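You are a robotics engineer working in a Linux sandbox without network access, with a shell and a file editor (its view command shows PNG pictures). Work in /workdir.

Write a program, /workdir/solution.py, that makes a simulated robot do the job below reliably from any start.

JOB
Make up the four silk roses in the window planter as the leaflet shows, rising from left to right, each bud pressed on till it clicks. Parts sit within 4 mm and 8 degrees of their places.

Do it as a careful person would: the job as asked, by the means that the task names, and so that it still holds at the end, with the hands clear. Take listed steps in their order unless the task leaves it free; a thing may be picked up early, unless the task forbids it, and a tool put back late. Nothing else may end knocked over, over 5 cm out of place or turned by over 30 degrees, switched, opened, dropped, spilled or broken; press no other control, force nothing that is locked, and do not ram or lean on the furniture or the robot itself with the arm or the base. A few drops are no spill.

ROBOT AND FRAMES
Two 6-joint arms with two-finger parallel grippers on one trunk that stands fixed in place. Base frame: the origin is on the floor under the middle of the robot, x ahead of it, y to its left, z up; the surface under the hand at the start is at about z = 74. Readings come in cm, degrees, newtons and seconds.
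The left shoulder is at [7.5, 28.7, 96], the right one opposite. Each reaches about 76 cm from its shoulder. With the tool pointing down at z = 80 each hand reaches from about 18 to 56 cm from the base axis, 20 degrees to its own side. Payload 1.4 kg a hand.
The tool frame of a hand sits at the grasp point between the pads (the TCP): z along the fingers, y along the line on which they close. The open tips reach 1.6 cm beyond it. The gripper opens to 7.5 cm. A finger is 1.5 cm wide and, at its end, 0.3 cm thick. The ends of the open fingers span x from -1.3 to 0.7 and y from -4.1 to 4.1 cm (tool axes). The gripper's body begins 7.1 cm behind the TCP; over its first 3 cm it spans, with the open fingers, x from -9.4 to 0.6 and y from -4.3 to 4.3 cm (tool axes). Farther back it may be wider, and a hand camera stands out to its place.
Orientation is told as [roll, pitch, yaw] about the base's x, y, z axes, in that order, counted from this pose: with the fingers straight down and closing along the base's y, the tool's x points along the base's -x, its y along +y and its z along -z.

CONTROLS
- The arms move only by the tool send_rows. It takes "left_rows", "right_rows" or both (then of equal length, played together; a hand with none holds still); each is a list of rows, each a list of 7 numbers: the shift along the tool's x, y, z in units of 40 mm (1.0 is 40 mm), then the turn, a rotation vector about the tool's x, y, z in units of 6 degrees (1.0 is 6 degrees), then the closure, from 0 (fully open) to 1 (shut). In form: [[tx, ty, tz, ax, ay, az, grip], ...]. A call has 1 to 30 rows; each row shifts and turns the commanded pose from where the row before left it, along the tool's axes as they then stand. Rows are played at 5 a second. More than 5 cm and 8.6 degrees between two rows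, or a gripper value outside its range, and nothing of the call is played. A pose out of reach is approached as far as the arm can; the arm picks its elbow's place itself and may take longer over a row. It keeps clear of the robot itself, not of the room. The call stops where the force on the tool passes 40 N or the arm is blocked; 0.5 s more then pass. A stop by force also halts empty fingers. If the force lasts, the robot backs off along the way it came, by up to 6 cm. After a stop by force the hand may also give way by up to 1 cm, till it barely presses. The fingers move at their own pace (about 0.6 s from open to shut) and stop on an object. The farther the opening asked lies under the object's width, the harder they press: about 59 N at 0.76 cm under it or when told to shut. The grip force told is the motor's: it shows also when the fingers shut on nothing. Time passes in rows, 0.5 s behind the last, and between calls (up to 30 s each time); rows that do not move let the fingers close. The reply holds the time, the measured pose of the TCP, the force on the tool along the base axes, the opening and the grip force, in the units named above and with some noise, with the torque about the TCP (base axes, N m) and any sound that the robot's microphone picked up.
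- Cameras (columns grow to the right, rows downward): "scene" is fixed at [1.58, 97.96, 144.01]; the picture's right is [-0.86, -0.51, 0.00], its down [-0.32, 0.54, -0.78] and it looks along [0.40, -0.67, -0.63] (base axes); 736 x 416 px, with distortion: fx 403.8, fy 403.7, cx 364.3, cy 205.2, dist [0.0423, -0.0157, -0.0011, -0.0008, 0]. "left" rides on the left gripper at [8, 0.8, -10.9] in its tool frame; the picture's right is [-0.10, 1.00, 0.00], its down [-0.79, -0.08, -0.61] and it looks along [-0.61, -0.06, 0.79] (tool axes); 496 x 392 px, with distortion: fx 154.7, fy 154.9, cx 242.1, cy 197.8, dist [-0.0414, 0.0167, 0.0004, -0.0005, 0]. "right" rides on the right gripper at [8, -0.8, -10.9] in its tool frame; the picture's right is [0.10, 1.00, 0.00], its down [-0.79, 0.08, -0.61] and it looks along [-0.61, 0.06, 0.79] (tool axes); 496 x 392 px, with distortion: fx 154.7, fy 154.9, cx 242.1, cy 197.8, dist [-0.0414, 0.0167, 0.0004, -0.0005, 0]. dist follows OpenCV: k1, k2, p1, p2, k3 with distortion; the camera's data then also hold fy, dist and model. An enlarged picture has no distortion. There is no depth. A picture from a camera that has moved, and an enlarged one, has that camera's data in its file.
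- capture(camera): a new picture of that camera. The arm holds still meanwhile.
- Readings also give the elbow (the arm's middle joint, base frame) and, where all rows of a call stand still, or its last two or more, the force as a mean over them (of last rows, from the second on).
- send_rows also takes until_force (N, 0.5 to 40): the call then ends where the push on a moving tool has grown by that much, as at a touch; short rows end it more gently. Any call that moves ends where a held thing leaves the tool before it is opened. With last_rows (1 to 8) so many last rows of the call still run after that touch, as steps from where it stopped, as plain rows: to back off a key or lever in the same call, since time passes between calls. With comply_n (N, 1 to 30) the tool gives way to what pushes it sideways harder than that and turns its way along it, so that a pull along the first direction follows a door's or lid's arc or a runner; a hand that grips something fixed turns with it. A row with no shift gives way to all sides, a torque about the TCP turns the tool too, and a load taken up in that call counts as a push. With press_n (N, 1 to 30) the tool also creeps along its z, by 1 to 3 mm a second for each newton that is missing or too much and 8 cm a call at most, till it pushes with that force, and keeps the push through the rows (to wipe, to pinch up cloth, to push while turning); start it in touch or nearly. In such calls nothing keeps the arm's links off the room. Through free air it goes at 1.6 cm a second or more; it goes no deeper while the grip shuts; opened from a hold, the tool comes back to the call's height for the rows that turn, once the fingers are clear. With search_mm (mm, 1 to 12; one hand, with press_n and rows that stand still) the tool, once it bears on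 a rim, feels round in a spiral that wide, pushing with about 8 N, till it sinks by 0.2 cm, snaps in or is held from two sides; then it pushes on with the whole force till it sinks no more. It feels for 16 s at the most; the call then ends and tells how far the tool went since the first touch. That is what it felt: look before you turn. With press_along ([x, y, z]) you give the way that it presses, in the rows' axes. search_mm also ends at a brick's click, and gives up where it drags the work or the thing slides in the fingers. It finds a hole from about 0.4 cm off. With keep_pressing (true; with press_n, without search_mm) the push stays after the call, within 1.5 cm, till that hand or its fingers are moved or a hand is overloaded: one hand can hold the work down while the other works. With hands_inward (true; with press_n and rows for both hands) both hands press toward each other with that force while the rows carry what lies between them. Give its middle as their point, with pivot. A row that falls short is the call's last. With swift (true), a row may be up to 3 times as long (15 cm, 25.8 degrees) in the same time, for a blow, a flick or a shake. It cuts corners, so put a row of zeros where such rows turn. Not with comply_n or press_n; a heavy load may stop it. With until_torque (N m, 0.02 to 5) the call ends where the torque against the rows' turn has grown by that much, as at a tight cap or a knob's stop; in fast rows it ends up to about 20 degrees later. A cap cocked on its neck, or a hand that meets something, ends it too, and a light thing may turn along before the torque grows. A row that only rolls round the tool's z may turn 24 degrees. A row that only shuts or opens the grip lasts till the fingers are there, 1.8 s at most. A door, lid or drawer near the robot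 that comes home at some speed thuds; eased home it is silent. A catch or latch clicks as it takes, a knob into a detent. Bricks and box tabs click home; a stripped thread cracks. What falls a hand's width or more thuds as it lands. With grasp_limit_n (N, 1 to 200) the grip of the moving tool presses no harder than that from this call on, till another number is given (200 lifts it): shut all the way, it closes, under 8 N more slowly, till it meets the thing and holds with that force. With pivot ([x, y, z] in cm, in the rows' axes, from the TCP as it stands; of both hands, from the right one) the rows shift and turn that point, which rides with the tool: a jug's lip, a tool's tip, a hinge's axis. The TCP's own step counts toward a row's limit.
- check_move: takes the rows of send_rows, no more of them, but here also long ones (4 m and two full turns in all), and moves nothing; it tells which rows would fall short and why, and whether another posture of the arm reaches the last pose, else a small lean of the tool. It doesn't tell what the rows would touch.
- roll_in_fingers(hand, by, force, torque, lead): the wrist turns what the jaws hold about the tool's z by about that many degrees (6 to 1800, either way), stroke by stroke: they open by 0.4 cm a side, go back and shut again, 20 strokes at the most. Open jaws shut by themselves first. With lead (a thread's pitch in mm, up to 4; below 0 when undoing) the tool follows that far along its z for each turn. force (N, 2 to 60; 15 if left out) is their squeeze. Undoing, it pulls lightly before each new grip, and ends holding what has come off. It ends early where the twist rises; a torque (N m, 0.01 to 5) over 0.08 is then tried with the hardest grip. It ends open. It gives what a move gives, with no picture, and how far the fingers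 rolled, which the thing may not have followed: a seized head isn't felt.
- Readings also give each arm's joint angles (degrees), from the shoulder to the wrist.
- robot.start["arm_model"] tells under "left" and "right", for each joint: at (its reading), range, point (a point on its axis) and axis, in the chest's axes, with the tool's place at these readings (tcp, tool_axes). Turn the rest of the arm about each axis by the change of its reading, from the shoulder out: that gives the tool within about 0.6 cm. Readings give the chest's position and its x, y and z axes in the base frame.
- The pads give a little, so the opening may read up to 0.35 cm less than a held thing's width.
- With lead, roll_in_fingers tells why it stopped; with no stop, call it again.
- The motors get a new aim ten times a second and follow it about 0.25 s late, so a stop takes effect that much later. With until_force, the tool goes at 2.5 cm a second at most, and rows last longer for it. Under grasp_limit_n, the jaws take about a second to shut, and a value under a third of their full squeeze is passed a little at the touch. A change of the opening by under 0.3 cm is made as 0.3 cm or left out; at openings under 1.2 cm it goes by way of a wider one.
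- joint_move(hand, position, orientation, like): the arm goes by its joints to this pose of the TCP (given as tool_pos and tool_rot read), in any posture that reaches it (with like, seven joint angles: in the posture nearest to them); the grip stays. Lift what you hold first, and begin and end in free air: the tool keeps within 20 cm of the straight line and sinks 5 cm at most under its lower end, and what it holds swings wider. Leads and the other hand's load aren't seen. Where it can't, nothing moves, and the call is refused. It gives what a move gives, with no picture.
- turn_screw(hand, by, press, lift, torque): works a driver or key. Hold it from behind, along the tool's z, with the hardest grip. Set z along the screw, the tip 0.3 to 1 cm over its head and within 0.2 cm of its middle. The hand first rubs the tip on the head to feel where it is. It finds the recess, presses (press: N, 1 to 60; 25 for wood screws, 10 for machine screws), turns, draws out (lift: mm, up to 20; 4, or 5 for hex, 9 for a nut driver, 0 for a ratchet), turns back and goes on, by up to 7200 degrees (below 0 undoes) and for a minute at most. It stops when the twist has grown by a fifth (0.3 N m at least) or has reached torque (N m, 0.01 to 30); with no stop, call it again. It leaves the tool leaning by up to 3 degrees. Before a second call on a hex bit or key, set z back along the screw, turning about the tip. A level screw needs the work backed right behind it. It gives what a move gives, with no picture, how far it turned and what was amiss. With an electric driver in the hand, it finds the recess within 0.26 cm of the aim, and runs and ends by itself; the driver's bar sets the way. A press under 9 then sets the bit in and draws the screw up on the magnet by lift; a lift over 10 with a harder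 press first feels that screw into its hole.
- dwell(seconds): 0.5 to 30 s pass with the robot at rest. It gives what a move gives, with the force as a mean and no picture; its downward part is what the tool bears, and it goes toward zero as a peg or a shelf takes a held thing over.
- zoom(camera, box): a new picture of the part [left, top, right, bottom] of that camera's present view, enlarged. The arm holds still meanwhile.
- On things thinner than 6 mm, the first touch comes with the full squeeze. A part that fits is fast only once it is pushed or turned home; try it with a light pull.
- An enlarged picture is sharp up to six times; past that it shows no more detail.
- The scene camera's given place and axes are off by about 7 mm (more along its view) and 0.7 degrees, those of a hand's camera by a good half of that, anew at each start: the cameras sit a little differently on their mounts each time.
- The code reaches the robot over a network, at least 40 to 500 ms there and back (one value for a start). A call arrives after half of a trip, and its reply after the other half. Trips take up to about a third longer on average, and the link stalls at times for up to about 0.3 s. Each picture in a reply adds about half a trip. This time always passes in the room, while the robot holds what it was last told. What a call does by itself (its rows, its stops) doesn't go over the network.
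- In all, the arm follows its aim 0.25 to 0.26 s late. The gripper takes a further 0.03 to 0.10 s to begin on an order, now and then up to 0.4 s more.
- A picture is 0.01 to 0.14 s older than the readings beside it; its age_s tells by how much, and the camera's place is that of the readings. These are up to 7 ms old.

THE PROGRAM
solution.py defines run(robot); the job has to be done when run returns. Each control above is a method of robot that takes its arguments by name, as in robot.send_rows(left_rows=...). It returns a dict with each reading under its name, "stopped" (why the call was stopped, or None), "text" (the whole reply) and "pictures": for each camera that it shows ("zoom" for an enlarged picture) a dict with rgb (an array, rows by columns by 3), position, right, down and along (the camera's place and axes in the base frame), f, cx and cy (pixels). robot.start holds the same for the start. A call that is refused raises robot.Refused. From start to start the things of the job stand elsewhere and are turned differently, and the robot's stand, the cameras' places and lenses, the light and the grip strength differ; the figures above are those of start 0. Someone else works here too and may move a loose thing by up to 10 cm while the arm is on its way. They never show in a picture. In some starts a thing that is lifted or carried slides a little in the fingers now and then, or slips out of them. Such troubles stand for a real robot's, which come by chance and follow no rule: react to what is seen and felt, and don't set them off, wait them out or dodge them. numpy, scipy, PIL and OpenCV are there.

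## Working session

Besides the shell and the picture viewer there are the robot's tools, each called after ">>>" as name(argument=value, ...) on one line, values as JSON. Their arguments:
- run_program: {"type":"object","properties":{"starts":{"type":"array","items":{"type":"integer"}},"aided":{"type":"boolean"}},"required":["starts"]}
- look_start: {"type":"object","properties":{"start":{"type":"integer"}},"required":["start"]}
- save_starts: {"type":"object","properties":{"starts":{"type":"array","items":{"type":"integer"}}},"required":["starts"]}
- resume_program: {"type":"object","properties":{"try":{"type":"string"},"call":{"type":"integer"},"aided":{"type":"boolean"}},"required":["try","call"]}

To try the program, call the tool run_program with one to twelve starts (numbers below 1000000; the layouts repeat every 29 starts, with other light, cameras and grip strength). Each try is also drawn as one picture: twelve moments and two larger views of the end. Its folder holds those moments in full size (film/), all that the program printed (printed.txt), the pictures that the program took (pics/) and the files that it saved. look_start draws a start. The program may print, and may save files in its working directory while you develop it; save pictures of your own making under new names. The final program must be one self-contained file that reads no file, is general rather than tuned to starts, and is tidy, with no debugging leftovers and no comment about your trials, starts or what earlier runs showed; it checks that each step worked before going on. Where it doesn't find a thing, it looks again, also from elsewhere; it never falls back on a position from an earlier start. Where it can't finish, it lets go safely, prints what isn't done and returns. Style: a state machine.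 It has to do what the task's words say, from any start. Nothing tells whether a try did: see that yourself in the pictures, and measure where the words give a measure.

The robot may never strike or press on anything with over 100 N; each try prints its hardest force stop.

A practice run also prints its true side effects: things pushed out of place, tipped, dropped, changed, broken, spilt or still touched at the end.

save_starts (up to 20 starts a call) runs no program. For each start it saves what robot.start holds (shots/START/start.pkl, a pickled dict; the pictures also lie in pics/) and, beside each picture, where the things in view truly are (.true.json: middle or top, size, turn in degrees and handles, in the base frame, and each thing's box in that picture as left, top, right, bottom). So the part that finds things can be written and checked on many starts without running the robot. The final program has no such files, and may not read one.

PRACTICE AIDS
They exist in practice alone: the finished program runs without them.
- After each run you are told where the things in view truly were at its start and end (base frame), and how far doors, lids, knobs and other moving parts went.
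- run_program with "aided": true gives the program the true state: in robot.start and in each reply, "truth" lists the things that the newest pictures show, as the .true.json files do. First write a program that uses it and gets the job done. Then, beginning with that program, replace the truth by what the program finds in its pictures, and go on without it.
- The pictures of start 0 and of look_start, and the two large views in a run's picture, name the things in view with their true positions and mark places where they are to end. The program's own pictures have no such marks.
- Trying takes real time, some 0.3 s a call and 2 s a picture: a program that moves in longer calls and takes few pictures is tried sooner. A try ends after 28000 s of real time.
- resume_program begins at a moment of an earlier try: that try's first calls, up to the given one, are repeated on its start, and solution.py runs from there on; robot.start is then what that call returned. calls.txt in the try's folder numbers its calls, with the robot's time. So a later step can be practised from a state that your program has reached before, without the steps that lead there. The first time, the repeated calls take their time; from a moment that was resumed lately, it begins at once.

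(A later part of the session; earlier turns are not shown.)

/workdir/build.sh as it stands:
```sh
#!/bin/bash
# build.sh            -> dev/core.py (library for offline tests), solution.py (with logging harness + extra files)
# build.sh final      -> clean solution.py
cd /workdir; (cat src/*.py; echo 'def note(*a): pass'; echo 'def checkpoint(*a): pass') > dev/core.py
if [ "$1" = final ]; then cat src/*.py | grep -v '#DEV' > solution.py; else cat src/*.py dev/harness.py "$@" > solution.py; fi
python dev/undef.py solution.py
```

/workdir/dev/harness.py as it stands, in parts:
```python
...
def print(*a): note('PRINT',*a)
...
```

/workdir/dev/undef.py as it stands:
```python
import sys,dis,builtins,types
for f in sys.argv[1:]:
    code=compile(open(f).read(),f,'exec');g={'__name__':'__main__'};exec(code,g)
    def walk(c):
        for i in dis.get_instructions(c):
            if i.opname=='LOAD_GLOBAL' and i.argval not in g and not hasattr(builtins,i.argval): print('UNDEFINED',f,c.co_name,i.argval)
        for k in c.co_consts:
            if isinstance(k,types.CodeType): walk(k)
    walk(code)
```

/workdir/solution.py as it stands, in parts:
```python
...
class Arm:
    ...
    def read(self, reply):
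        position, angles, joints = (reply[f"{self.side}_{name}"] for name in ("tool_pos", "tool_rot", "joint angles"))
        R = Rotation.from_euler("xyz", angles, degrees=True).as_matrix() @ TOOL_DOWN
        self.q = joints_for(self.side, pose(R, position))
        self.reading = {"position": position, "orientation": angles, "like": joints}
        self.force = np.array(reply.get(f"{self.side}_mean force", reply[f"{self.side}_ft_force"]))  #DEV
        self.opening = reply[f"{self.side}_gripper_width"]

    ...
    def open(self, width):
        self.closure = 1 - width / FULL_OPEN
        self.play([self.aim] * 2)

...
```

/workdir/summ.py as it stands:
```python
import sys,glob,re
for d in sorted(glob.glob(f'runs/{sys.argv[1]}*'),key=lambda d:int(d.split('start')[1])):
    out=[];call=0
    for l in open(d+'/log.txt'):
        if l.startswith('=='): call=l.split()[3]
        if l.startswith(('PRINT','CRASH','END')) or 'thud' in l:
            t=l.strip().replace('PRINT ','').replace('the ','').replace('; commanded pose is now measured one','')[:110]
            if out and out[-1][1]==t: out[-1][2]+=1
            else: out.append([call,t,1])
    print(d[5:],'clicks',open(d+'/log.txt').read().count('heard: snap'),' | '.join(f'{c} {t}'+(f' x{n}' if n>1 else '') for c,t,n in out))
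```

>>> run_program(starts=[152,153,154,155,156,157,158,159,160,161,162,163])

```text
start 152: the program ran to its end; ended at 2324 s after 1056 calls; force stops 0; side effects: none; picture: runs/035_start152/film.png
truly, at the start (base frame, cm): window planter middle [47.4, 23.1, 76.5], turned -88.0 degrees; short rose stem middle [45.8, 53.2, 81.4], turned -86.0 degrees; leaf sprig middle [34.5, 61.0, 76.0], turned 161.0 degrees; rose calyx middle [28.9, 33.6, 75.3], turned 66.0 degrees; yellow petal ring middle [45.2, -0.1, 75.2], turned 130.0 degrees; middle rose stem middle [45.2, 62.2, 82.4], turned -86.0 degrees; leaf sprig middle [27.0, 40.5, 76.0], turned 127.0 degrees; rose calyx middle [35.7, 8.8, 75.1], turned 147.0 degrees; pink petal ring middle [58.9, 12.0, 75.2], turned -154.0 degrees; tall rose stem middle [46.1, 48.7, 83.4], turned -86.0 degrees; leaf sprig middle [58.0, 59.6, 76.0], turned -18.0 degrees; rose calyx middle [26.9, 7.5, 74.8], turned 93.0 degrees; red petal ring middle [39.6, -26.4, 75.2], turned 1.0 degrees; tallest rose stem middle [45.5, 57.7, 84.4], turned -86.0 degrees; leaf sprig middle [58.0, 30.2, 76.0], turned -134.0 degrees; rose calyx middle [38.2, 22.5, 74.8], turned -133.0 degrees
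truly, at the end (base frame, cm): window planter middle [47.4, 23.1, 76.5], turned -88.0 degrees; short rose stem middle [46.9, 35.1, 82.0], turned -54.0 degrees; leaf sprig middle [47.0, 35.1, 83.2], turned 143.0 degrees; rose calyx middle [47.7, 11.1, 92.0], turned 158.0 degrees; yellow petal ring middle [47.0, 35.1, 88.0], turned -176.0 degrees; middle rose stem middle [47.3, 27.1, 83.0], turned -138.0 degrees; leaf sprig middle [47.8, 11.1, 89.2], turned 142.0 degrees; rose calyx middle [47.4, 19.1, 90.0], turned 179.0 degrees; pink petal ring middle [47.3, 27.2, 90.0], turned -103.0 degrees; tall rose stem middle [47.5, 19.1, 84.0], turned -115.0 degrees; leaf sprig middle [47.5, 19.0, 87.2], turned -38.0 degrees; rose calyx middle [46.9, 34.9, 86.0], turned -117.0 degrees; red petal ring middle [47.6, 19.1, 92.0], turned 12.0 degrees; tallest rose stem middle [47.8, 11.1, 85.0], turned -151.0 degrees; leaf sprig middle [47.3, 27.1, 85.2], turned 143.0 degrees; rose calyx middle [47.3, 27.0, 88.0], turned -94.0 degrees

start 153: the program ran to its end; ended at 2114 s after 1018 calls; force stops 0; side effects: none; picture: runs/035_start153/film.png
truly, at the start (base frame, cm): window planter middle [41.0, 25.0, 76.5], turned -90.0 degrees; short rose stem middle [48.3, 53.6, 81.4], turned -98.0 degrees; leaf sprig middle [50.5, 71.5, 76.0], turned -13.0 degrees; rose calyx middle [23.1, 49.0, 74.8], turned -78.0 degrees; yellow petal ring middle [58.3, 3.2, 75.2], turned 52.0 degrees; middle rose stem middle [49.6, 62.5, 82.4], turned -98.0 degrees; leaf sprig middle [38.8, 60.2, 76.0], turned -5.0 degrees; rose calyx middle [20.9, 37.9, 76.0], turned -73.0 degrees; pink petal ring middle [43.1, 0.9, 75.2], turned -110.0 degrees; tall rose stem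 middle [47.7, 49.1, 83.4], turned -98.0 degrees; leaf sprig middle [33.6, 39.3, 76.0], turned -2.0 degrees; rose calyx middle [33.7, 16.9, 74.8], turned 82.0 degrees; red petal ring middle [32.1, -26.9, 75.2], turned -132.0 degrees; tallest rose stem middle [49.0, 58.0, 84.4], turned -98.0 degrees; leaf sprig middle [56.4, 52.1, 76.0], turned 9.0 degrees; rose calyx middle [49.9, 28.3, 74.8], turned -135.0 degrees
truly, at the end (base frame, cm): window planter middle [41.0, 25.0, 76.5], turned -90.0 degrees; short rose stem middle [41.0, 37.0, 82.0], turned -44.0 degrees; leaf sprig middle [41.0, 21.0, 87.2], turned -41.0 degrees; rose calyx middle [41.1, 28.8, 88.0], turned -58.0 degrees; yellow petal ring middle [41.0, 37.0, 88.0], turned 31.0 degrees; middle rose stem middle [41.0, 29.0, 83.0], turned -70.0 degrees; leaf sprig middle [41.0, 36.9, 83.2], turned -41.0 degrees; rose calyx middle [40.9, 20.9, 90.0], turned -151.0 degrees; pink petal ring middle [41.0, 28.9, 90.0], turned -62.0 degrees; tall rose stem middle [41.0, 21.0, 84.0], turned 180.0 degrees; leaf sprig middle [41.0, 13.0, 89.2], turned -41.0 degrees; rose calyx middle [41.2, 13.1, 92.0], turned 24.0 degrees; red petal ring middle [41.0, 21.0, 92.0], turned -104.0 degrees; tallest rose stem middle [41.0, 13.0, 85.0], turned -144.0 degrees; leaf sprig middle [41.0, 29.0, 85.2], turned -40.0 degrees; rose calyx middle [40.9, 37.0, 86.0], turned 169.0 degrees

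start 154: the program ran to its end; ended at 1951 s after 1024 calls; force stops 0; side effects: none; picture: runs/035_start154/film.png
truly, at the start (base frame, cm): window planter middle [40.2, 25.5, 76.5], turned -89.0 degrees; short rose stem middle [45.2, 51.1, 81.4], turned -89.0 degrees; leaf sprig middle [21.8, 59.8, 76.0], turned -38.0 degrees; rose calyx middle [49.2, 21.2, 74.8], turned 120.0 degrees; yellow petal ring middle [49.1, 3.2, 75.2], turned 165.0 degrees; middle rose stem middle [45.0, 60.1, 82.4], turned -89.0 degrees; leaf sprig middle [32.0, 52.3, 77.2], turned -76.0 degrees; rose calyx middle [29.5, 41.2, 74.8], turned 70.0 degrees; pink petal ring middle [40.5, -7.8, 75.2], turned 131.0 degrees; tall rose stem middle [45.3, 46.6, 83.4], turned -89.0 degrees; leaf sprig middle [34.8, 70.6, 76.0], turned -87.0 degrees; rose calyx middle [20.2, 36.5, 74.8], turned 78.0 degrees; red petal ring middle [21.0, 4.2, 75.2], turned -6.0 degrees; tallest rose stem middle [45.1, 55.6, 84.4], turned -89.0 degrees; leaf sprig middle [55.6, 54.9, 76.0], turned 84.0 degrees; rose calyx middle [53.2, 33.9, 74.8], turned -89.0 degrees
truly, at the end (base frame, cm): window planter middle [40.2, 25.5, 76.5], turned -89.0 degrees; short rose stem middle [40.0, 37.5, 82.0], turned -138.0 degrees; leaf sprig middle [40.3, 21.5, 87.2], turned -39.0 degrees; rose calyx middle [40.2, 37.6, 86.0], turned 62.0 degrees; yellow petal ring middle [40.1, 37.5, 88.0], turned -136.0 degrees; middle rose stem middle [40.2, 29.5, 83.0], turned -69.0 degrees; leaf sprig middle [40.1, 29.5, 85.2], turned 139.0 degrees; rose calyx middle [40.4, 21.4, 90.0], turned -37.0 degrees; pink petal ring middle [40.2, 29.5, 90.0], turned 141.0 degrees; tall rose stem middle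 [40.2, 21.5, 84.0], turned -105.0 degrees; leaf sprig middle [40.1, 37.4, 83.2], turned 141.0 degrees; rose calyx middle [40.3, 13.3, 92.0], turned -69.0 degrees; red petal ring middle [40.3, 21.5, 92.0], turned -177.0 degrees; tallest rose stem middle [40.2, 13.5, 85.0], turned -149.0 degrees; leaf sprig middle [40.3, 13.5, 89.2], turned -39.0 degrees; rose calyx middle [40.0, 29.5, 88.0], turned -173.0 degrees

start 155: the program ran to its end; ended at 1908 s after 1000 calls; force stops 0; side effects: none; picture: runs/035_start155/film.png
truly, at the start (base frame, cm): window planter middle [54.4, 11.2, 76.5], turned -81.0 degrees; short rose stem middle [52.7, 36.8, 81.4], turned -75.0 degrees; leaf sprig middle [34.8, 29.0, 76.0], turned 108.0 degrees; rose calyx middle [31.3, 18.7, 74.8], turned -42.0 degrees; yellow petal ring middle [58.5, -11.4, 75.2], turned -33.0 degrees; middle rose stem middle [50.3, 45.5, 82.4], turned -75.0 degrees; leaf sprig middle [64.4, 43.4, 76.0], turned 119.0 degrees; rose calyx middle [34.9, 34.8, 74.8], turned -176.0 degrees; pink petal ring middle [30.6, -12.3, 75.2], turned 64.0 degrees; tall rose stem middle [53.8, 32.5, 83.4], turned -75.0 degrees; leaf sprig middle [39.4, 40.5, 77.2], turned 2.0 degrees; rose calyx middle [33.3, -22.2, 74.8], turned -101.0 degrees; red petal ring middle [52.2, -20.3, 75.2], turned -82.0 degrees; tallest rose stem middle [51.5, 41.1, 84.4], turned -75.0 degrees; leaf sprig middle [51.0, 57.4, 76.0], turned -44.0 degrees; rose calyx middle [43.4, 22.4, 74.8], turned -54.0 degrees
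truly, at the end (base frame, cm): window planter middle [54.4, 11.2, 76.5], turned -81.0 degrees; short rose stem middle [52.7, 23.1, 82.0], turned -113.0 degrees; leaf sprig middle [53.9, 15.1, 85.2], turned 147.0 degrees; rose calyx middle [52.7, 22.9, 86.0], turned -101.0 degrees; yellow petal ring middle [52.7, 23.1, 88.0], turned -11.0 degrees; middle rose stem middle [53.9, 15.2, 83.0], turned -124.0 degrees; leaf sprig middle [56.2, -0.7, 89.2], turned 149.0 degrees; rose calyx middle [53.8, 15.1, 88.0], turned -149.0 degrees; pink petal ring middle [53.9, 15.2, 90.0], turned 113.0 degrees; tall rose stem middle [55.0, 7.2, 84.0], turned -101.0 degrees; leaf sprig middle [55.1, 7.2, 87.2], turned -32.0 degrees; rose calyx middle [55.1, 7.0, 90.0], turned -77.0 degrees; red petal ring middle [55.1, 7.2, 92.0], turned -85.0 degrees; tallest rose stem middle [56.2, -0.7, 85.0], turned -109.0 degrees; leaf sprig middle [52.7, 23.1, 83.2], turned -33.0 degrees; rose calyx middle [56.2, -0.9, 92.0], turned -121.0 degrees

start 156: the program ran to its end; ended at 2193 s after 1113 calls; force stops 0; side effects: none; picture: runs/035_start156/film.png
truly, at the start (base frame, cm): window planter middle [39.4, 7.6, 76.5], turned 87.0 degrees; short rose stem middle [45.2, 37.2, 81.4], turned -92.0 degrees; leaf sprig middle [55.1, 35.7, 76.0], turned 124.0 degrees; rose calyx middle [30.4, 16.2, 74.8], turned -99.0 degrees; yellow petal ring middle [54.3, -13.5, 75.2], turned -164.0 degrees; middle rose stem middle [45.4, 46.2, 82.4], turned -92.0 degrees; leaf sprig middle [26.8, 25.6, 76.0], turned -92.0 degrees; rose calyx middle [55.1, 21.4, 74.8], turned -1.0 degrees; pink petal ring middle [38.3, -37.7, 75.2], turned 155.0 degrees; tall rose stem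 middle [45.0, 32.7, 83.4], turned -92.0 degrees; leaf sprig middle [40.4, 44.0, 75.2], turned 23.0 degrees; rose calyx middle [21.6, 2.4, 74.8], turned -6.0 degrees; red petal ring middle [38.7, -19.7, 75.2], turned 31.0 degrees; tallest rose stem middle [45.3, 41.7, 84.4], turned -92.0 degrees; leaf sprig middle [48.0, 56.3, 76.0], turned 174.0 degrees; rose calyx middle [54.4, 11.2, 74.8], turned 85.0 degrees
truly, at the end (base frame, cm): window planter middle [39.4, 7.6, 76.5], turned 87.0 degrees; short rose stem middle [40.2, 19.5, 82.0], turned -77.0 degrees; leaf sprig middle [40.2, 19.6, 83.2], turned 139.0 degrees; rose calyx middle [39.4, 3.6, 90.0], turned 21.0 degrees; yellow petal ring middle [40.1, 19.6, 88.0], turned -98.0 degrees; middle rose stem middle [39.7, 11.6, 83.0], turned -104.0 degrees; leaf sprig middle [39.2, 3.5, 87.2], turned -44.0 degrees; pink petal ring middle [39.7, 11.5, 90.0], turned -78.0 degrees; tall rose stem middle [39.2, 3.5, 84.0], turned -125.0 degrees; leaf sprig middle [38.7, -4.4, 89.2], turned -44.0 degrees; rose calyx middle [38.8, -4.2, 92.0], turned 82.0 degrees; red petal ring middle [39.2, 3.6, 92.0], turned 111.0 degrees; tallest rose stem middle [38.7, -4.4, 85.0], turned -151.0 degrees; leaf sprig middle [39.7, 11.5, 85.2], turned 137.0 degrees; rose calyx middle [39.7, 11.7, 88.0], turned 104.0 degrees; purple petal ring middle [38.8, -4.4, 94.0], turned -176.0 degrees

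start 157: the program ran to its end; ended at 1581 s after 919 calls; force stops 0; side effects: none; picture: runs/035_start157/film.png
truly, at the start (base frame, cm): window planter middle [43.4, 31.2, 76.5], turned -90.0 degrees; short rose stem middle [41.6, 59.5, 81.4], turned -99.0 degrees; leaf sprig middle [26.0, 62.2, 76.0], turned 134.0 degrees; rose calyx middle [24.0, 45.7, 74.8], turned 135.0 degrees; yellow petal ring middle [41.2, -16.9, 75.2], turned -104.0 degrees; middle rose stem middle [43.0, 68.3, 82.4], turned -99.0 degrees; leaf sprig middle [30.3, 78.8, 76.0], turned -179.0 degrees; rose calyx middle [25.6, 25.3, 74.8], turned -96.0 degrees; pink petal ring middle [25.8, -20.4, 75.2], turned 171.0 degrees; tall rose stem middle [40.8, 55.0, 83.4], turned -99.0 degrees; leaf sprig middle [24.3, 52.3, 76.0], turned 90.0 degrees; rose calyx middle [43.3, 3.2, 74.8], turned -73.0 degrees; red petal ring middle [50.3, 5.0, 75.2], turned 11.0 degrees; tallest rose stem middle [42.3, 63.9, 84.4], turned -99.0 degrees; leaf sprig middle [50.6, 38.9, 76.0], turned -2.0 degrees; rose calyx middle [53.0, 21.7, 74.8], turned 38.0 degrees
truly, at the end (base frame, cm): window planter middle [43.4, 31.2, 76.5], turned -90.0 degrees; short rose stem middle [43.5, 43.2, 82.0], turned -119.0 degrees; leaf sprig middle [43.5, 43.2, 83.2], turned 138.0 degrees; rose calyx middle [43.6, 27.2, 90.0], turned 24.0 degrees; yellow petal ring middle [43.5, 43.2, 88.0], turned -39.0 degrees; middle rose stem middle [43.4, 35.2, 83.0], turned -71.0 degrees; leaf sprig middle [43.4, 35.1, 85.2], turned 138.0 degrees; rose calyx middle [43.2, 19.2, 92.0], turned 144.0 degrees; pink petal ring middle [43.4, 35.1, 90.0], turned -94.0 degrees; tall rose stem middle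 [43.4, 27.2, 84.0], turned -119.0 degrees; leaf sprig middle [43.4, 27.2, 87.2], turned -40.0 degrees; rose calyx middle [43.5, 35.1, 88.0], turned -49.0 degrees; red petal ring middle [43.4, 27.2, 92.0], turned 39.0 degrees; tallest rose stem middle [43.3, 19.2, 85.0], turned -158.0 degrees; leaf sprig middle [43.3, 19.1, 89.2], turned -41.0 degrees; rose calyx middle [43.7, 43.2, 86.0], turned 4.0 degrees

start 158: the program ran to its end; ended at 2641 s after 1158 calls; force stops 0; side effects: none; picture: runs/035_start158/film.png
truly, at the start (base frame, cm): window planter middle [51.0, 23.1, 76.5], turned -88.0 degrees; short rose stem middle [44.9, 48.0, 81.4], turned -92.0 degrees; leaf sprig middle [34.5, 27.6, 76.0], turned -148.0 degrees; rose calyx middle [20.2, 16.4, 74.8], turned -26.0 degrees; yellow petal ring middle [48.6, -1.8, 75.2], turned -34.0 degrees; middle rose stem middle [45.3, 57.0, 82.4], turned -92.0 degrees; leaf sprig middle [23.6, 45.0, 76.0], turned 26.0 degrees; rose calyx middle [39.2, 11.7, 74.8], turned 104.0 degrees; pink petal ring middle [42.5, -16.2, 75.2], turned 117.0 degrees; tall rose stem middle [44.8, 43.5, 83.4], turned -92.0 degrees; leaf sprig middle [33.5, 53.4, 77.2], turned -80.0 degrees; rose calyx middle [28.7, 12.3, 76.0], turned 48.0 degrees; red petal ring middle [53.6, -21.8, 75.2], turned -151.0 degrees; tallest rose stem middle [45.1, 52.5, 84.4], turned -92.0 degrees; leaf sprig middle [50.1, 65.0, 76.0], turned 128.0 degrees; rose calyx middle [22.1, 5.6, 74.8], turned -60.0 degrees
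truly, at the end (base frame, cm): window planter middle [51.0, 23.1, 76.5], turned -88.0 degrees; short rose stem middle [50.7, 35.1, 82.0], turned -97.0 degrees; leaf sprig middle [50.9, 27.1, 85.2], turned 141.0 degrees; rose calyx middle [51.1, 18.9, 90.0], turned -106.0 degrees; yellow petal ring middle [50.6, 35.1, 88.0], turned 6.0 degrees; leaf sprig middle [51.4, 11.1, 89.2], turned -38.0 degrees; rose calyx middle [50.9, 27.2, 88.0], turned 118.0 degrees; pink petal ring middle [50.9, 27.1, 90.0], turned 154.0 degrees; tall rose stem middle [51.1, 19.1, 84.0], turned -132.0 degrees; leaf sprig middle [50.6, 35.1, 83.2], turned -39.0 degrees; rose calyx middle [50.6, 35.2, 86.0], turned 133.0 degrees; red petal ring middle [51.2, 19.1, 92.0], turned -142.0 degrees; tallest rose stem middle [51.4, 11.1, 85.0], turned -134.0 degrees; leaf sprig middle [51.2, 19.0, 87.2], turned 140.0 degrees; rose calyx middle [51.2, 11.0, 92.0], turned -144.0 degrees; purple petal ring middle [51.4, 11.1, 94.0], turned 176.0 degrees

start 159: the program ran to its end; ended at 1777 s after 971 calls; force stops 0; side effects: none; picture: runs/035_start159/film.png
truly, at the start (base frame, cm): window planter middle [42.8, 30.3, 76.5], turned -117.0 degrees; short rose stem middle [52.7, 60.5, 81.4], turned -65.0 degrees; leaf sprig middle [37.0, 69.1, 77.2], turned -42.0 degrees; rose calyx middle [24.3, 55.8, 74.8], turned 5.0 degrees; yellow petal ring middle [48.1, -0.8, 75.2], turned -59.0 degrees; middle rose stem middle [48.9, 68.7, 82.4], turned -65.0 degrees; leaf sprig middle [23.4, 62.4, 76.0], turned -70.0 degrees; rose calyx middle [22.4, 32.6, 74.8], turned -135.0 degrees; pink petal ring middle [48.8, 8.8, 75.2], turned -56.0 degrees; tall rose stem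 middle [54.7, 56.5, 83.4], turned -65.0 degrees; leaf sprig middle [23.7, 72.2, 76.0], turned 162.0 degrees; rose calyx middle [19.2, 10.6, 74.8], turned -54.0 degrees; red petal ring middle [21.0, -1.0, 75.2], turned 149.0 degrees; tallest rose stem middle [50.8, 64.6, 84.4], turned -65.0 degrees; leaf sprig middle [19.3, 47.1, 76.0], turned 10.0 degrees; rose calyx middle [24.1, 24.9, 76.0], turned -146.0 degrees
truly, at the end (base frame, cm): window planter middle [42.8, 30.3, 76.5], turned -117.0 degrees; short rose stem middle [48.2, 41.0, 82.0], turned -108.0 degrees; leaf sprig middle [48.2, 41.0, 83.2], turned -66.0 degrees; rose calyx middle [44.8, 33.9, 88.0], turned 24.0 degrees; yellow petal ring middle [48.2, 41.0, 88.0], turned -20.0 degrees; middle rose stem middle [44.6, 33.8, 83.0], turned -140.0 degrees; leaf sprig middle [41.0, 26.7, 87.2], turned -66.0 degrees; rose calyx middle [37.3, 19.7, 92.0], turned 106.0 degrees; pink petal ring middle [44.6, 33.8, 90.0], turned -78.0 degrees; tall rose stem middle [41.0, 26.7, 84.0], turned -65.0 degrees; leaf sprig middle [44.6, 33.9, 85.2], turned 115.0 degrees; rose calyx middle [41.2, 26.6, 90.0], turned -28.0 degrees; red petal ring middle [41.1, 26.7, 92.0], turned -47.0 degrees; tallest rose stem middle [37.4, 19.6, 85.0], turned -153.0 degrees; leaf sprig middle [37.4, 19.6, 89.2], turned -67.0 degrees; rose calyx middle [48.3, 40.9, 86.0], turned -39.0 degrees

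start 160: the program ran to its end; ended at 1874 s after 923 calls; force stops 0; side effects: none; picture: runs/035_start160/film.png
truly, at the start (base frame, cm): window planter middle [46.8, 19.5, 76.5], turned -95.0 degrees; short rose stem middle [53.6, 46.4, 81.4], turned -74.0 degrees; leaf sprig middle [50.8, 64.5, 76.0], turned 121.0 degrees; rose calyx middle [35.2, 35.9, 74.8], turned -2.0 degrees; yellow petal ring middle [57.8, 15.7, 75.2], turned 76.0 degrees; middle rose stem middle [51.0, 55.0, 82.4], turned -74.0 degrees; leaf sprig middle [38.3, 67.2, 75.0], turned 122.0 degrees; rose calyx middle [37.4, 25.0, 74.8], turned -123.0 degrees; pink petal ring middle [50.5, -31.4, 75.2], turned -142.0 degrees; tall rose stem middle [54.8, 42.1, 83.4], turned -74.0 degrees; leaf sprig middle [29.9, 51.8, 76.0], turned 149.0 degrees; rose calyx middle [27.0, 29.0, 74.8], turned 80.0 degrees; red petal ring middle [49.3, -18.0, 75.2], turned 159.0 degrees; tallest rose stem middle [52.3, 50.7, 84.4], turned -74.0 degrees; leaf sprig middle [31.6, 61.9, 76.0], turned -7.0 degrees; rose calyx middle [25.7, 34.9, 74.8], turned -28.0 degrees
truly, at the end (base frame, cm): window planter middle [46.8, 19.5, 76.5], turned -95.0 degrees; short rose stem middle [47.7, 31.4, 82.0], turned -144.0 degrees; leaf sprig middle [46.5, 15.5, 87.2], turned 135.0 degrees; rose calyx middle [47.2, 23.5, 88.0], turned 43.0 degrees; yellow petal ring middle [47.8, 31.4, 88.0], turned -172.0 degrees; middle rose stem middle [47.1, 23.5, 83.0], turned -143.0 degrees; leaf sprig middle [45.8, 7.5, 89.2], turned 135.0 degrees; rose calyx middle [46.4, 15.3, 90.0], turned -113.0 degrees; pink petal ring middle [47.1, 23.4, 90.0], turned -141.0 degrees; tall rose stem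 middle [46.4, 15.5, 84.0], turned -119.0 degrees; leaf sprig middle [47.1, 23.4, 85.2], turned 134.0 degrees; rose calyx middle [45.7, 7.7, 92.0], turned 128.0 degrees; red petal ring middle [46.5, 15.5, 92.0], turned 150.0 degrees; tallest rose stem middle [45.8, 7.5, 85.0], turned -135.0 degrees; leaf sprig middle [47.8, 31.4, 83.2], turned -46.0 degrees; rose calyx middle [47.8, 31.2, 86.0], turned -92.0 degrees

start 161: the program ran to its end; ended at 1897 s after 965 calls; force stops 0; side effects: none; picture: runs/035_start161/film.png
truly, at the start (base frame, cm): window planter middle [41.1, 20.2, 76.5], turned -92.0 degrees; short rose stem middle [52.5, 44.7, 81.4], turned -89.0 degrees; leaf sprig middle [36.8, 69.1, 76.0], turned 131.0 degrees; rose calyx middle [25.8, 52.9, 74.8], turned 170.0 degrees; yellow petal ring middle [51.8, -7.6, 75.2], turned 70.0 degrees; middle rose stem middle [52.3, 53.7, 82.4], turned -89.0 degrees; leaf sprig middle [54.0, 66.7, 76.0], turned 2.0 degrees; pink petal ring middle [54.8, 3.3, 75.2], turned -161.0 degrees; tall rose stem middle [52.6, 40.2, 83.4], turned -89.0 degrees; leaf sprig middle [60.4, 51.9, 76.0], turned 170.0 degrees; rose calyx middle [25.8, 24.2, 74.8], turned 12.0 degrees; red petal ring middle [23.9, -0.8, 75.2], turned 91.0 degrees; tallest rose stem middle [52.4, 49.2, 84.4], turned -89.0 degrees; leaf sprig middle [35.8, 51.0, 77.2], turned -82.0 degrees; rose calyx middle [59.5, 14.5, 74.8], turned 144.0 degrees; purple petal ring middle [55.6, -23.0, 75.2], turned -106.0 degrees
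truly, at the end (base frame, cm): window planter middle [41.1, 20.2, 76.5], turned -92.0 degrees; short rose stem middle [41.6, 32.2, 82.0], turned -145.0 degrees; leaf sprig middle [41.6, 32.2, 83.2], turned 138.0 degrees; rose calyx middle [41.2, 24.3, 88.0], turned 118.0 degrees; yellow petal ring middle [41.6, 32.2, 88.0], turned 147.0 degrees; middle rose stem middle [41.3, 24.2, 83.0], turned -158.0 degrees; leaf sprig middle [40.8, 8.2, 89.2], turned -43.0 degrees; rose calyx middle [41.1, 16.0, 90.0], turned -74.0 degrees; pink petal ring middle [41.3, 24.1, 90.0], turned 150.0 degrees; tall rose stem middle [41.0, 16.2, 84.0], turned -146.0 degrees; leaf sprig middle [41.0, 16.2, 87.2], turned 138.0 degrees; rose calyx middle [41.7, 32.1, 86.0], turned -51.0 degrees; red petal ring middle [41.1, 16.2, 92.0], turned 160.0 degrees; tallest rose stem middle [40.7, 8.2, 85.0], turned -146.0 degrees; leaf sprig middle [41.3, 24.2, 85.2], turned 138.0 degrees; rose calyx middle [40.6, 8.3, 92.0], turned 129.0 degrees

start 162: the program ran to its end; ended at 2080 s after 1070 calls; force stops 0; side effects: none; picture: runs/035_start162/film.png
truly, at the start (base frame, cm): window planter middle [38.9, 22.3, 76.5], turned -92.0 degrees; short rose stem middle [50.4, 44.6, 81.4], turned -83.0 degrees; leaf sprig middle [34.9, 67.2, 76.0], turned -172.0 degrees; rose calyx middle [22.2, 30.1, 74.8], turned -1.0 degrees; yellow petal ring middle [27.3, -30.2, 75.2], turned 85.0 degrees; middle rose stem middle [49.3, 53.5, 82.4], turned -83.0 degrees; leaf sprig middle [23.2, 62.8, 76.0], turned -74.0 degrees; rose calyx middle [22.3, 36.6, 74.8], turned -168.0 degrees; pink petal ring middle [44.8, -1.1, 75.2], turned -42.0 degrees; tall rose stem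 middle [50.9, 40.1, 83.4], turned -83.0 degrees; leaf sprig middle [40.1, 57.9, 76.0], turned -178.0 degrees; rose calyx middle [51.2, 10.4, 74.8], turned -100.0 degrees; red petal ring middle [57.9, -27.8, 75.2], turned -30.0 degrees; tallest rose stem middle [49.8, 49.0, 84.4], turned -83.0 degrees; leaf sprig middle [22.0, 43.1, 76.0], turned -82.0 degrees; rose calyx middle [50.3, 21.2, 74.8], turned -116.0 degrees
truly, at the end (base frame, cm): window planter middle [38.9, 22.3, 76.5], turned -92.0 degrees; short rose stem middle [39.3, 34.3, 82.0], turned -153.0 degrees; leaf sprig middle [39.0, 26.2, 85.2], turned 137.0 degrees; rose calyx middle [38.6, 10.4, 92.0], turned 51.0 degrees; yellow petal ring middle [39.3, 34.2, 88.0], turned -124.0 degrees; middle rose stem middle [39.0, 26.3, 83.0], turned -164.0 degrees; leaf sprig middle [38.8, 18.3, 87.2], turned 138.0 degrees; rose calyx middle [38.6, 18.4, 90.0], turned 142.0 degrees; pink petal ring middle [39.0, 26.2, 90.0], turned 85.0 degrees; tall rose stem middle [38.8, 18.3, 84.0], turned -156.0 degrees; leaf sprig middle [39.3, 34.3, 83.2], turned 136.0 degrees; rose calyx middle [38.9, 26.2, 88.0], turned -135.0 degrees; red petal ring middle [38.8, 18.3, 92.0], turned 17.0 degrees; tallest rose stem middle [38.4, 10.3, 85.0], turned -152.0 degrees; leaf sprig middle [38.4, 10.3, 89.2], turned -42.0 degrees; rose calyx middle [39.4, 34.2, 86.0], turned -50.0 degrees

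start 163: the program ran to its end; ended at 1789 s after 906 calls; force stops 0; side effects: none; picture: runs/035_start163/film.png
truly, at the start (base frame, cm): window planter middle [48.1, 18.2, 76.5], turned -93.0 degrees; short rose stem middle [47.3, 45.7, 81.4], turned -84.0 degrees; leaf sprig middle [22.9, 57.0, 76.0], turned -69.0 degrees; rose calyx middle [39.3, 55.9, 74.8], turned 96.0 degrees; yellow petal ring middle [53.4, -12.2, 75.2], turned 7.0 degrees; middle rose stem middle [46.3, 54.7, 82.4], turned -84.0 degrees; leaf sprig middle [38.4, 38.5, 76.0], turned 159.0 degrees; rose calyx middle [21.7, 48.5, 74.8], turned 42.0 degrees; pink petal ring middle [29.9, -39.0, 75.2], turned 72.0 degrees; tall rose stem middle [47.8, 41.3, 83.4], turned -84.0 degrees; leaf sprig middle [36.6, 15.3, 76.0], turned -74.0 degrees; rose calyx middle [18.7, 21.1, 74.8], turned -155.0 degrees; red petal ring middle [45.0, -20.3, 75.2], turned 25.0 degrees; tallest rose stem middle [46.8, 50.2, 84.4], turned -84.0 degrees; leaf sprig middle [29.2, 36.5, 77.2], turned -118.0 degrees; rose calyx middle [35.3, -27.4, 74.8], turned -23.0 degrees
truly, at the end (base frame, cm): window planter middle [48.1, 18.2, 76.5], turned -93.0 degrees; short rose stem middle [48.8, 30.2, 82.0], turned -132.0 degrees; leaf sprig middle [48.9, 30.2, 83.2], turned 135.0 degrees; rose calyx middle [48.9, 30.3, 86.0], turned 56.0 degrees; yellow petal ring middle [48.9, 30.1, 88.0], turned 95.0 degrees; middle rose stem middle [48.3, 22.2, 83.0], turned -105.0 degrees; leaf sprig middle [47.9, 14.2, 87.2], turned 138.0 degrees; rose calyx middle [48.3, 22.0, 88.0], turned -98.0 degrees; pink petal ring middle [48.3, 22.2, 90.0], turned 85.0 degrees; tall rose stem middle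 [47.9, 14.2, 84.0], turned -118.0 degrees; leaf sprig middle [48.4, 22.2, 85.2], turned -41.0 degrees; rose calyx middle [47.8, 14.3, 90.0], turned 141.0 degrees; red petal ring middle [47.9, 14.1, 92.0], turned 80.0 degrees; tallest rose stem middle [47.4, 6.2, 85.0], turned -141.0 degrees; leaf sprig middle [47.5, 6.1, 89.2], turned 137.0 degrees; rose calyx middle [47.6, 6.0, 92.0], turned -49.0 degrees
```

```bash
cd /workdir; python summ.py 035 | cut -c1-170
```

```text
035_start152 clicks 4 484 aim: calyx doesn't show in hand x2 | 544 set_down: calyx has not stayed as it was set down | 593 aim: calyx doesn't show in hand x2 | 951 set_do
035_start153 clicks 4 525 aim: calyx doesn't show in hand | 555 pick: yellow petal ring is no longer where it was | 1014 All four roses are made up. | 1014 END done 20 t 
035_start154 clicks 4 381 pick: planter is no longer where it was | 552 aim: calyx doesn't show in hand | 775 thread: yellow bud is caught 1.1 cm above its seat | 1020 Al
035_start155 clicks 4 406 aim: calyx doesn't show in hand x2 | 906 thread: red bud is caught 1.2 cm above its seat | 996 All four roses are made up. | 996 END done 20 t 1
035_start156 clicks 4 438 aim: calyx doesn't show in hand x2 | 501 aim: place for calyx doesn't show x2 | 556 aim: calyx doesn't show in hand | 881 pick: red bud is no lo
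035_start157 clicks 4 177 check: middle stem doesn't show on its seat | 317 check: leaf sprig doesn't show on its seat | 485 aim: calyx doesn't show in hand x2 | 915 All 
035_start158 clicks 4 368 aim: place for leaf sprig doesn't show | 428 thread: calyx is caught 3.4 cm above its seat | 443 aim: calyx doesn't show in hand x4 | 896 thread
035_start159 clicks 4 370 pick: leaf sprig is no longer where it was | 800 thread: yellow bud is caught 1.1 cm above its seat | 967 All four roses are made up. | 967 END 
035_start160 clicks 4 233 thread: tallest stem is caught 0.5 cm above its seat | 509 pick: calyx is no longer where it was | 644 thread: pink petal ring is caught 1.8 cm 
035_start161 clicks 4 377 aim: place for leaf sprig doesn't show | 441 pick: calyx is no longer where it was | 553 aim: calyx doesn't show in hand | 961 All four roses ar
035_start162 clicks 4 509 choose: no hand can take calyx | 530 pick: fingers have missed calyx x3 | 1066 All four roses are made up. | 1066 END done 20 t 2079.80 cpu 259.
035_start163 clicks 4 902 All four roses are made up. | 902 END done 20 t 1789.20 cpu 168.52
```

```bash
cd /workdir && grep -h "ANCHOR refused\|met something\|STOP\|CRASH\|missed the stem\|thud" runs/035_*/log.txt | sort | uniq -c; grep -c thud runs/035_*/log.txt | tr '\n' ' '; echo; grep -h "^lag" runs/035_*/log.txt | sort -k2 -n | tail -4 | tr '\n' ' '; grep -h "^beside" runs/035_*/log.txt | sort -k2 -n | awk '{printf "%s ",$2}'; echo; for d in runs/035_*; do echo $d $(grep -c "calyx doesn't show in the hand" $d/log.txt) $(grep "All four\|Not seen" $d/log.txt); done; for b in 029 030; do cat runs/${b}_*/log.txt | grep -c "calyx doesn't show in the hand"; done; python summ.py 035 | grep "152\|156\|158\|160"; ls runs/035_start152/film | tail -4
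```

```text
runs/035_start152/log.txt:0 runs/035_start153/log.txt:0 runs/035_start154/log.txt:0 runs/035_start155/log.txt:0 runs/035_start156/log.txt:0 runs/035_start157/log.txt:0 runs/035_start158/log.txt:0 runs/035_start159/log.txt:0 runs/035_start160/log.txt:0 runs/035_start161/log.txt:0 runs/035_start162/log.txt:0 runs/035_start163/log.txt:0 
lag 0.85 lag 0.92 lag 0.99 lag 1.00 -0.17 -0.10 -0.09 -0.09 -0.09 -0.09 -0.07 -0.07 -0.06 -0.06 -0.05 -0.05 -0.05 -0.05 -0.05 -0.05 -0.04 -0.04 -0.04 -0.03 -0.03 -0.03 -0.03 -0.03 -0.03 -0.03 -0.03 -0.03 -0.02 -0.02 -0.02 -0.02 -0.01 -0.01 -0.01 -0.01 -0.01 -0.01 -0.01 -0.01 -0.01 -0.01 -0.01 -0.00 -0.00 0.00 None None None None None None None None None None None None None None None None None None None None None None None None 0.01 0.01 0.01 0.01 0.01 0.01 0.01 0.01 0.01 0.02 0.02 0.02 0.02 0.02 0.02 0.02 0.03 0.03 0.04 0.05 0.05 0.06 0.06 0.07 0.07 0.08 
runs/035_start152 4 PRINT All four roses are made up.
runs/035_start153 1 PRINT All four roses are made up.
runs/035_start154 1 PRINT All four roses are made up.
runs/035_start155 2 PRINT All four roses are made up.
runs/035_start156 3 PRINT All four roses are made up.
runs/035_start157 2 PRINT All four roses are made up.
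runs/035_start158 4 PRINT All four roses are made up.
runs/035_start159 0 PRINT All four roses are made up.
runs/035_start160 0 PRINT All four roses are made up.
runs/035_start161 1 PRINT All four roses are made up.
runs/035_start162 0 PRINT All four roses are made up.
runs/035_start163 0 PRINT All four roses are made up.
10
8
035_start152 clicks 4 484 aim: calyx doesn't show in hand x2 | 544 set_down: calyx has not stayed as it was set down | 593 aim: calyx doesn't show in hand x2 | 951 set_down: violet bud has not stayed as it was set down | 1052 All four roses are made up. | 1052 END done 20 t 2324.10 cpu 446.59
035_start156 clicks 4 438 aim: calyx doesn't show in hand x2 | 501 aim: place for calyx doesn't show x2 | 556 aim: calyx doesn't show in hand | 881 pick: red bud is no longer where it was | 1063 thread: red bud is caught 1.2 cm above its seat | 1109 All four roses are made up. | 1109 END done 20 t 2193.20 cpu 264.07
035_start157 clicks 4 177 check: middle stem doesn't show on its seat | 317 check: leaf sprig doesn't show on its seat | 485 aim: calyx doesn't show in hand x2 | 915 All four roses are made up. | 915 END done 20 t 1581.00 cpu 131.40
035_start158 clicks 4 368 aim: place for leaf sprig doesn't show | 428 thread: calyx is caught 3.4 cm above its seat | 443 aim: calyx doesn't show in hand x4 | 896 thread: yellow bud is caught 1.2 cm above its seat | 915 thread: yellow bud is caught 1.0 cm above its seat | 1154 All four roses are made up. | 1154 END done 20 t 2640.50 cpu 310.90
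035_start160 clicks 4 233 thread: tallest stem is caught 0.5 cm above its seat | 509 pick: calyx is no longer where it was | 644 thread: pink petal ring is caught 1.8 cm above its seat | 919 All four roses are made up. | 919 END done 20 t 1874.10 cpu 153.33
08_1205s.png
09_1484s.png
10_1922s.png
11_2324s.png
```

```bash
cd /workdir && python - <<'EOF'
import cv2,glob,numpy as np
I=[]
for d in sorted(glob.glob('runs/035_*')):
    im=cv2.imread(d+'/film.png')
    if not I: print(im.shape)
    I.append(im)
cv2.imwrite('pics/m1.png',I[0])
EOF
grep -h -B3 "calyx doesn't show in the hand" runs/035_*/log.txt | grep "^ see" | cut -c1-40 | paste - - | head -20
```

```text
(1000, 1280, 3)
 see <0.92 7.2/7.4 d0.13 #253> [ 0.04  0	 see <0.05 0.1/1.0 d0.15 #254> [-0.22  0
 see <0.91 7.0/7.3 d0.13 #258> [ 0.04 -0	 see <0.22 0.4/1.4 d0.15 #259> [-0.1   0
 see <0.94 9.9/10.0 d0.12 #299> [ 0.03 -	 see <0.00 0.0/1.4 d0.15 #300> [0. 0. 0.
 see <0.92 9.7/10.0 d0.12 #304> [ 0.03 -	 see <0.05 0.1/0.7 d0.15 #305> [0.01 0.0
 see <0.90 8.6/9.1 d0.12 #292> [0.03 0.0	 see <0.05 0.2/2.7 d0.15 #293> [-0.31  0
 see <0.84 8.3/9.3 d0.12 #287> [-0.01 -0	 see <0.00 0.0/2.5 d0.15 #288> [0. 0. 0.
 see <0.92 8.9/9.2 d0.12 #194> [0.04 0.0	 see <0.26 0.6/1.7 d0.15 #195> [-0.14  0
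 see <0.93 9.4/9.6 d0.12 #249> [0.03 0.0	 see <0.00 0.0/0.4 d0.15 #250> [0. 0. 0.
 see <0.94 9.1/9.3 d0.12 #220> [ 0.    0	 see <0.22 0.8/3.0 d0.15 #221> [-0.41  0
 see <0.92 8.0/8.2 d0.13 #250> [-0.05 -0	 see <0.06 0.1/0.9 d0.15 #251> [-0.21  0
 see <0.95 9.2/9.2 d0.12 #279> [0.05 0.0	 see <0.35 1.3/3.1 d0.15 #280> [-0.3   0
 see <0.92 9.6/9.9 d0.12 #258> [-0.02 -0	 see <0.38 0.7/1.3 d0.15 #259> [-0.12  0
 see <0.94 9.7/9.9 d0.12 #263> [-0.03 -0	 see <0.17 0.2/0.6 d0.15 #264> [0.22 0.1
 see <0.94 9.3/9.4 d0.11 #221> [0.01 0.0	 see <0.12 0.4/3.0 d0.15 #222> [-1.21  0
 see <0.91 9.0/9.5 d0.12 #290> [0.06 0.0	 see <0.31 0.4/0.8 d0.15 #291> [-0.4   0
 see <0.94 9.4/9.5 d0.12 #335> [ 0.04 -0	 see <0.00 0.0/0.0 d0.15 #336> [0. 0. 0.
 see <0.94 9.4/9.5 d0.12 #340> [0.09 0.1	 see <0.07 0.6/8.2 d0.15 #341> [-0.97 -0
 see <0.95 9.8/9.8 d0.12 #285> [ 0.    0	 see <0.00 0.0/0.3 d0.15 #286> [0. 0. 0.
```

View /workdir/pics/m1.png

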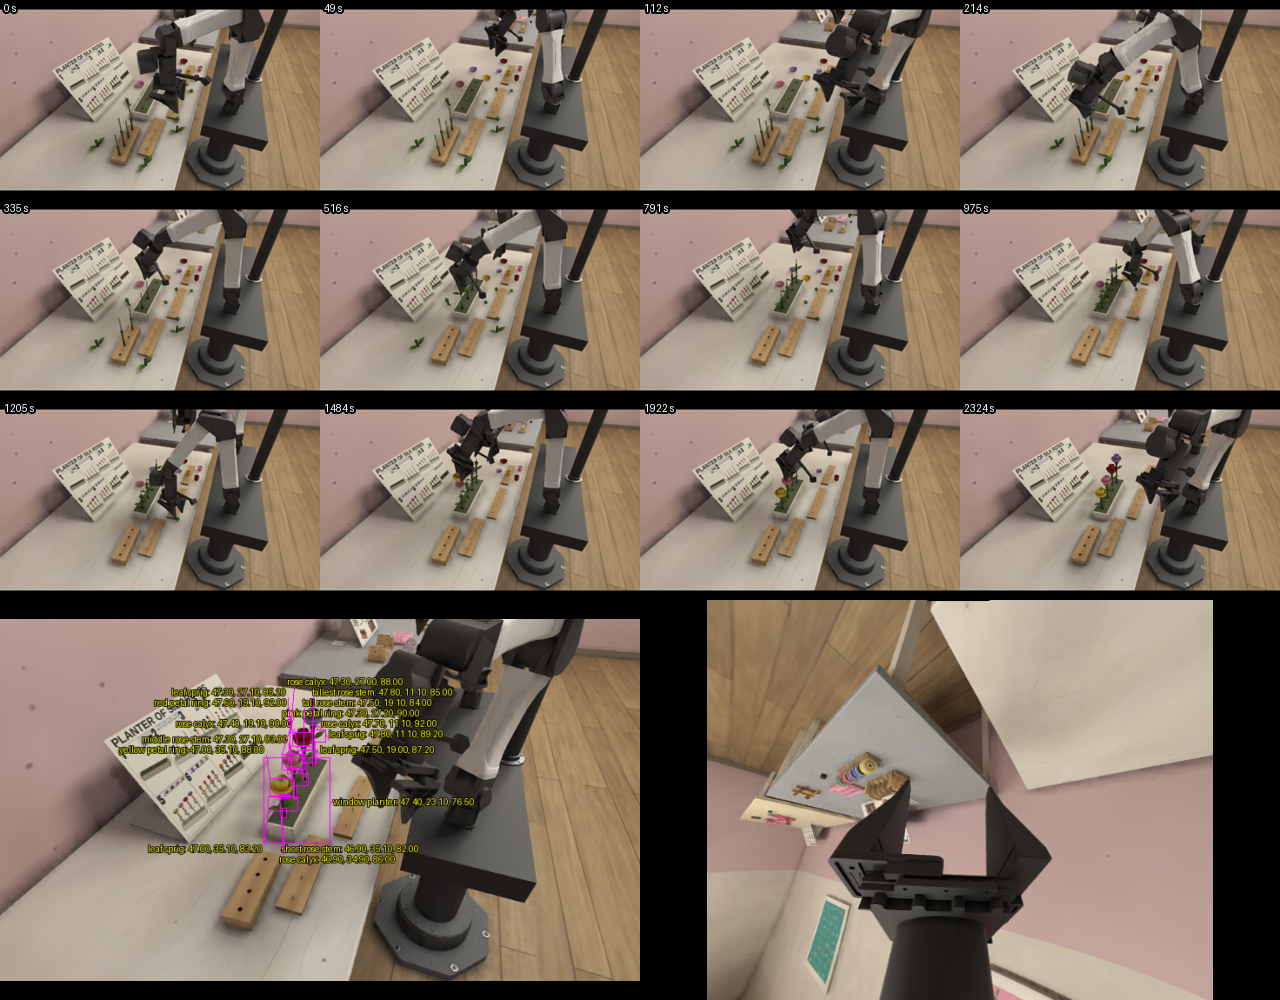

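```bash
cd /workdir && ./build.sh final && wc -l solution.py && awk 'length>120' solution.py; python -m pyflakes solution.py 2>&1 | head; grep -n -i "note(\|checkpoint\|open(\|pickle\|debug\|trial\|start [0-9]\|TODO\|imwrite\|truth\|earlier" solution.py; sed -n 1,24p solution.py; python - <<'EOF'
import ast,re
src=open('/workdir/solution.py').read();t=ast.parse(src)
names=[n.name for n in ast.walk(t) if isinstance(n,(ast.FunctionDef,ast.ClassDef))]+[x.id for n in t.body if isinstance(n,ast.Assign) for tg in n.targets for x in ast.walk(tg) if isinstance(x,ast.Name)]
print('used once:',[n for n in names if len(re.findall(r'\b'+n+r'\b',src))<2])
EOF
grep -n -A8 "def anchor" solution.py; grep -n -A22 "def thread" solution.py
```

```text
2258 solution.py
python3.13: No module named pyflakes
1428:    def open(self, width):
1435:        self.open(width)
1437:            self.open((held + self.opening) / 2)
2201:        arm.open(BUD.open_width)
2227:            arm.open(max(part.shape.open_width, arm.opening))
"""Makes up the planter of four silk roses with two arms.

The robot first calibrates its arms from its own pictures and maps the table. A state machine
then takes the parts in the leaflet's order (stems, sprigs, calyxes, petal rings, buds), sets each
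in its place by sight and touch, and checks it before it goes on. Parts that lie the wrong way up,
or out of reach of the hand that fits them, are first set down and taken anew.

Lengths are in cm and angles in radians; poses are 4 x 4 matrices in the base frame.
"""
import contextlib
import copy
import functools
import itertools
from dataclasses import dataclass, replace
from enum import Enum, auto

import cv2
import numpy as np
from scipy import ndimage
from scipy.spatial import cKDTree
from scipy.spatial.transform import Rotation


# ---------------------------------------------------------------------------------------------
used once: ['__str__', 'survey', 'choose', 'pick', 'carry', 'set_down', 'thread', 'straighten', 'release', 'check', 'regrip', 'recover', 'finish']
1327:    def anchor(self):
1328-        """Commands the very pose that the hand reads: rows are relative, and need a known one to go on from."""
1329-        with contextlib.suppress(self.robot.Refused):
1330-            reply = self.robot.joint_move(hand=self.side, **self.reading)
1331-            self.goal = self.aim = self.q
1332-            self.read(reply)
1333-
1334-    def play(self, aims, **options):
1335-        path = np.array([self.aim, *aims])
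2114:    def thread(self):
2115-        """Lowers the part onto its seat in steps. Where it lags it is caught, and a tremble may free it."""
2116-        arm, part, depth = self.arm, self.part, self.part.shape.depth
2117-        for height in [*(h for h in depth - np.array([0.7, 1.3, 2.2, 4.2, 6.2]) if h > 0.2), -0.3]:
2118-            goal = shifted(self.target, height * Z)
2119-            lag = arm.lower(goal)
2120-            if min(lag, height + lag) > 0.45:
2121-                lag = arm.lower(goal, settle=True)
2122-            on_tip = part.shape not in STEMS and height + lag > depth - 0.12
2123-            if on_tip or lag > 1.0:
2124-                break
2125-        if height + lag > 0.45:
2126-            raise Trouble(f"the {part} is caught {height + lag:.1f} cm above its seat")
2127-        if part.shape is CALYX:                                     # it is slim enough to slide down outside
2128-            points = np.vstack([transform(arm.held, CALYX.skin), self.mouth(), self.mouth() - (SPIKE + 1) * Z])
2129-            if any(self.world.beside(self.rose, part, arm.held, hand.look(points, 1.5)) for hand in self.arms):
2130-                raise Trouble(f"the {part} has missed the stem")
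2131-        return State.PRESS if part.shape is BUD else State.RELEASE
2132-
2133-    def press(self):
2134-        """Presses the bud down, harder and harder, till it clicks."""
2135-        arm = self.arm
2136-        arm.goal = arm.q
```

```bash
cd /workdir && cp solution.py dev/final_036.py && md5sum solution.py
```

```text
f7ac03a15df42011dad762342fdd0042  solution.py
```

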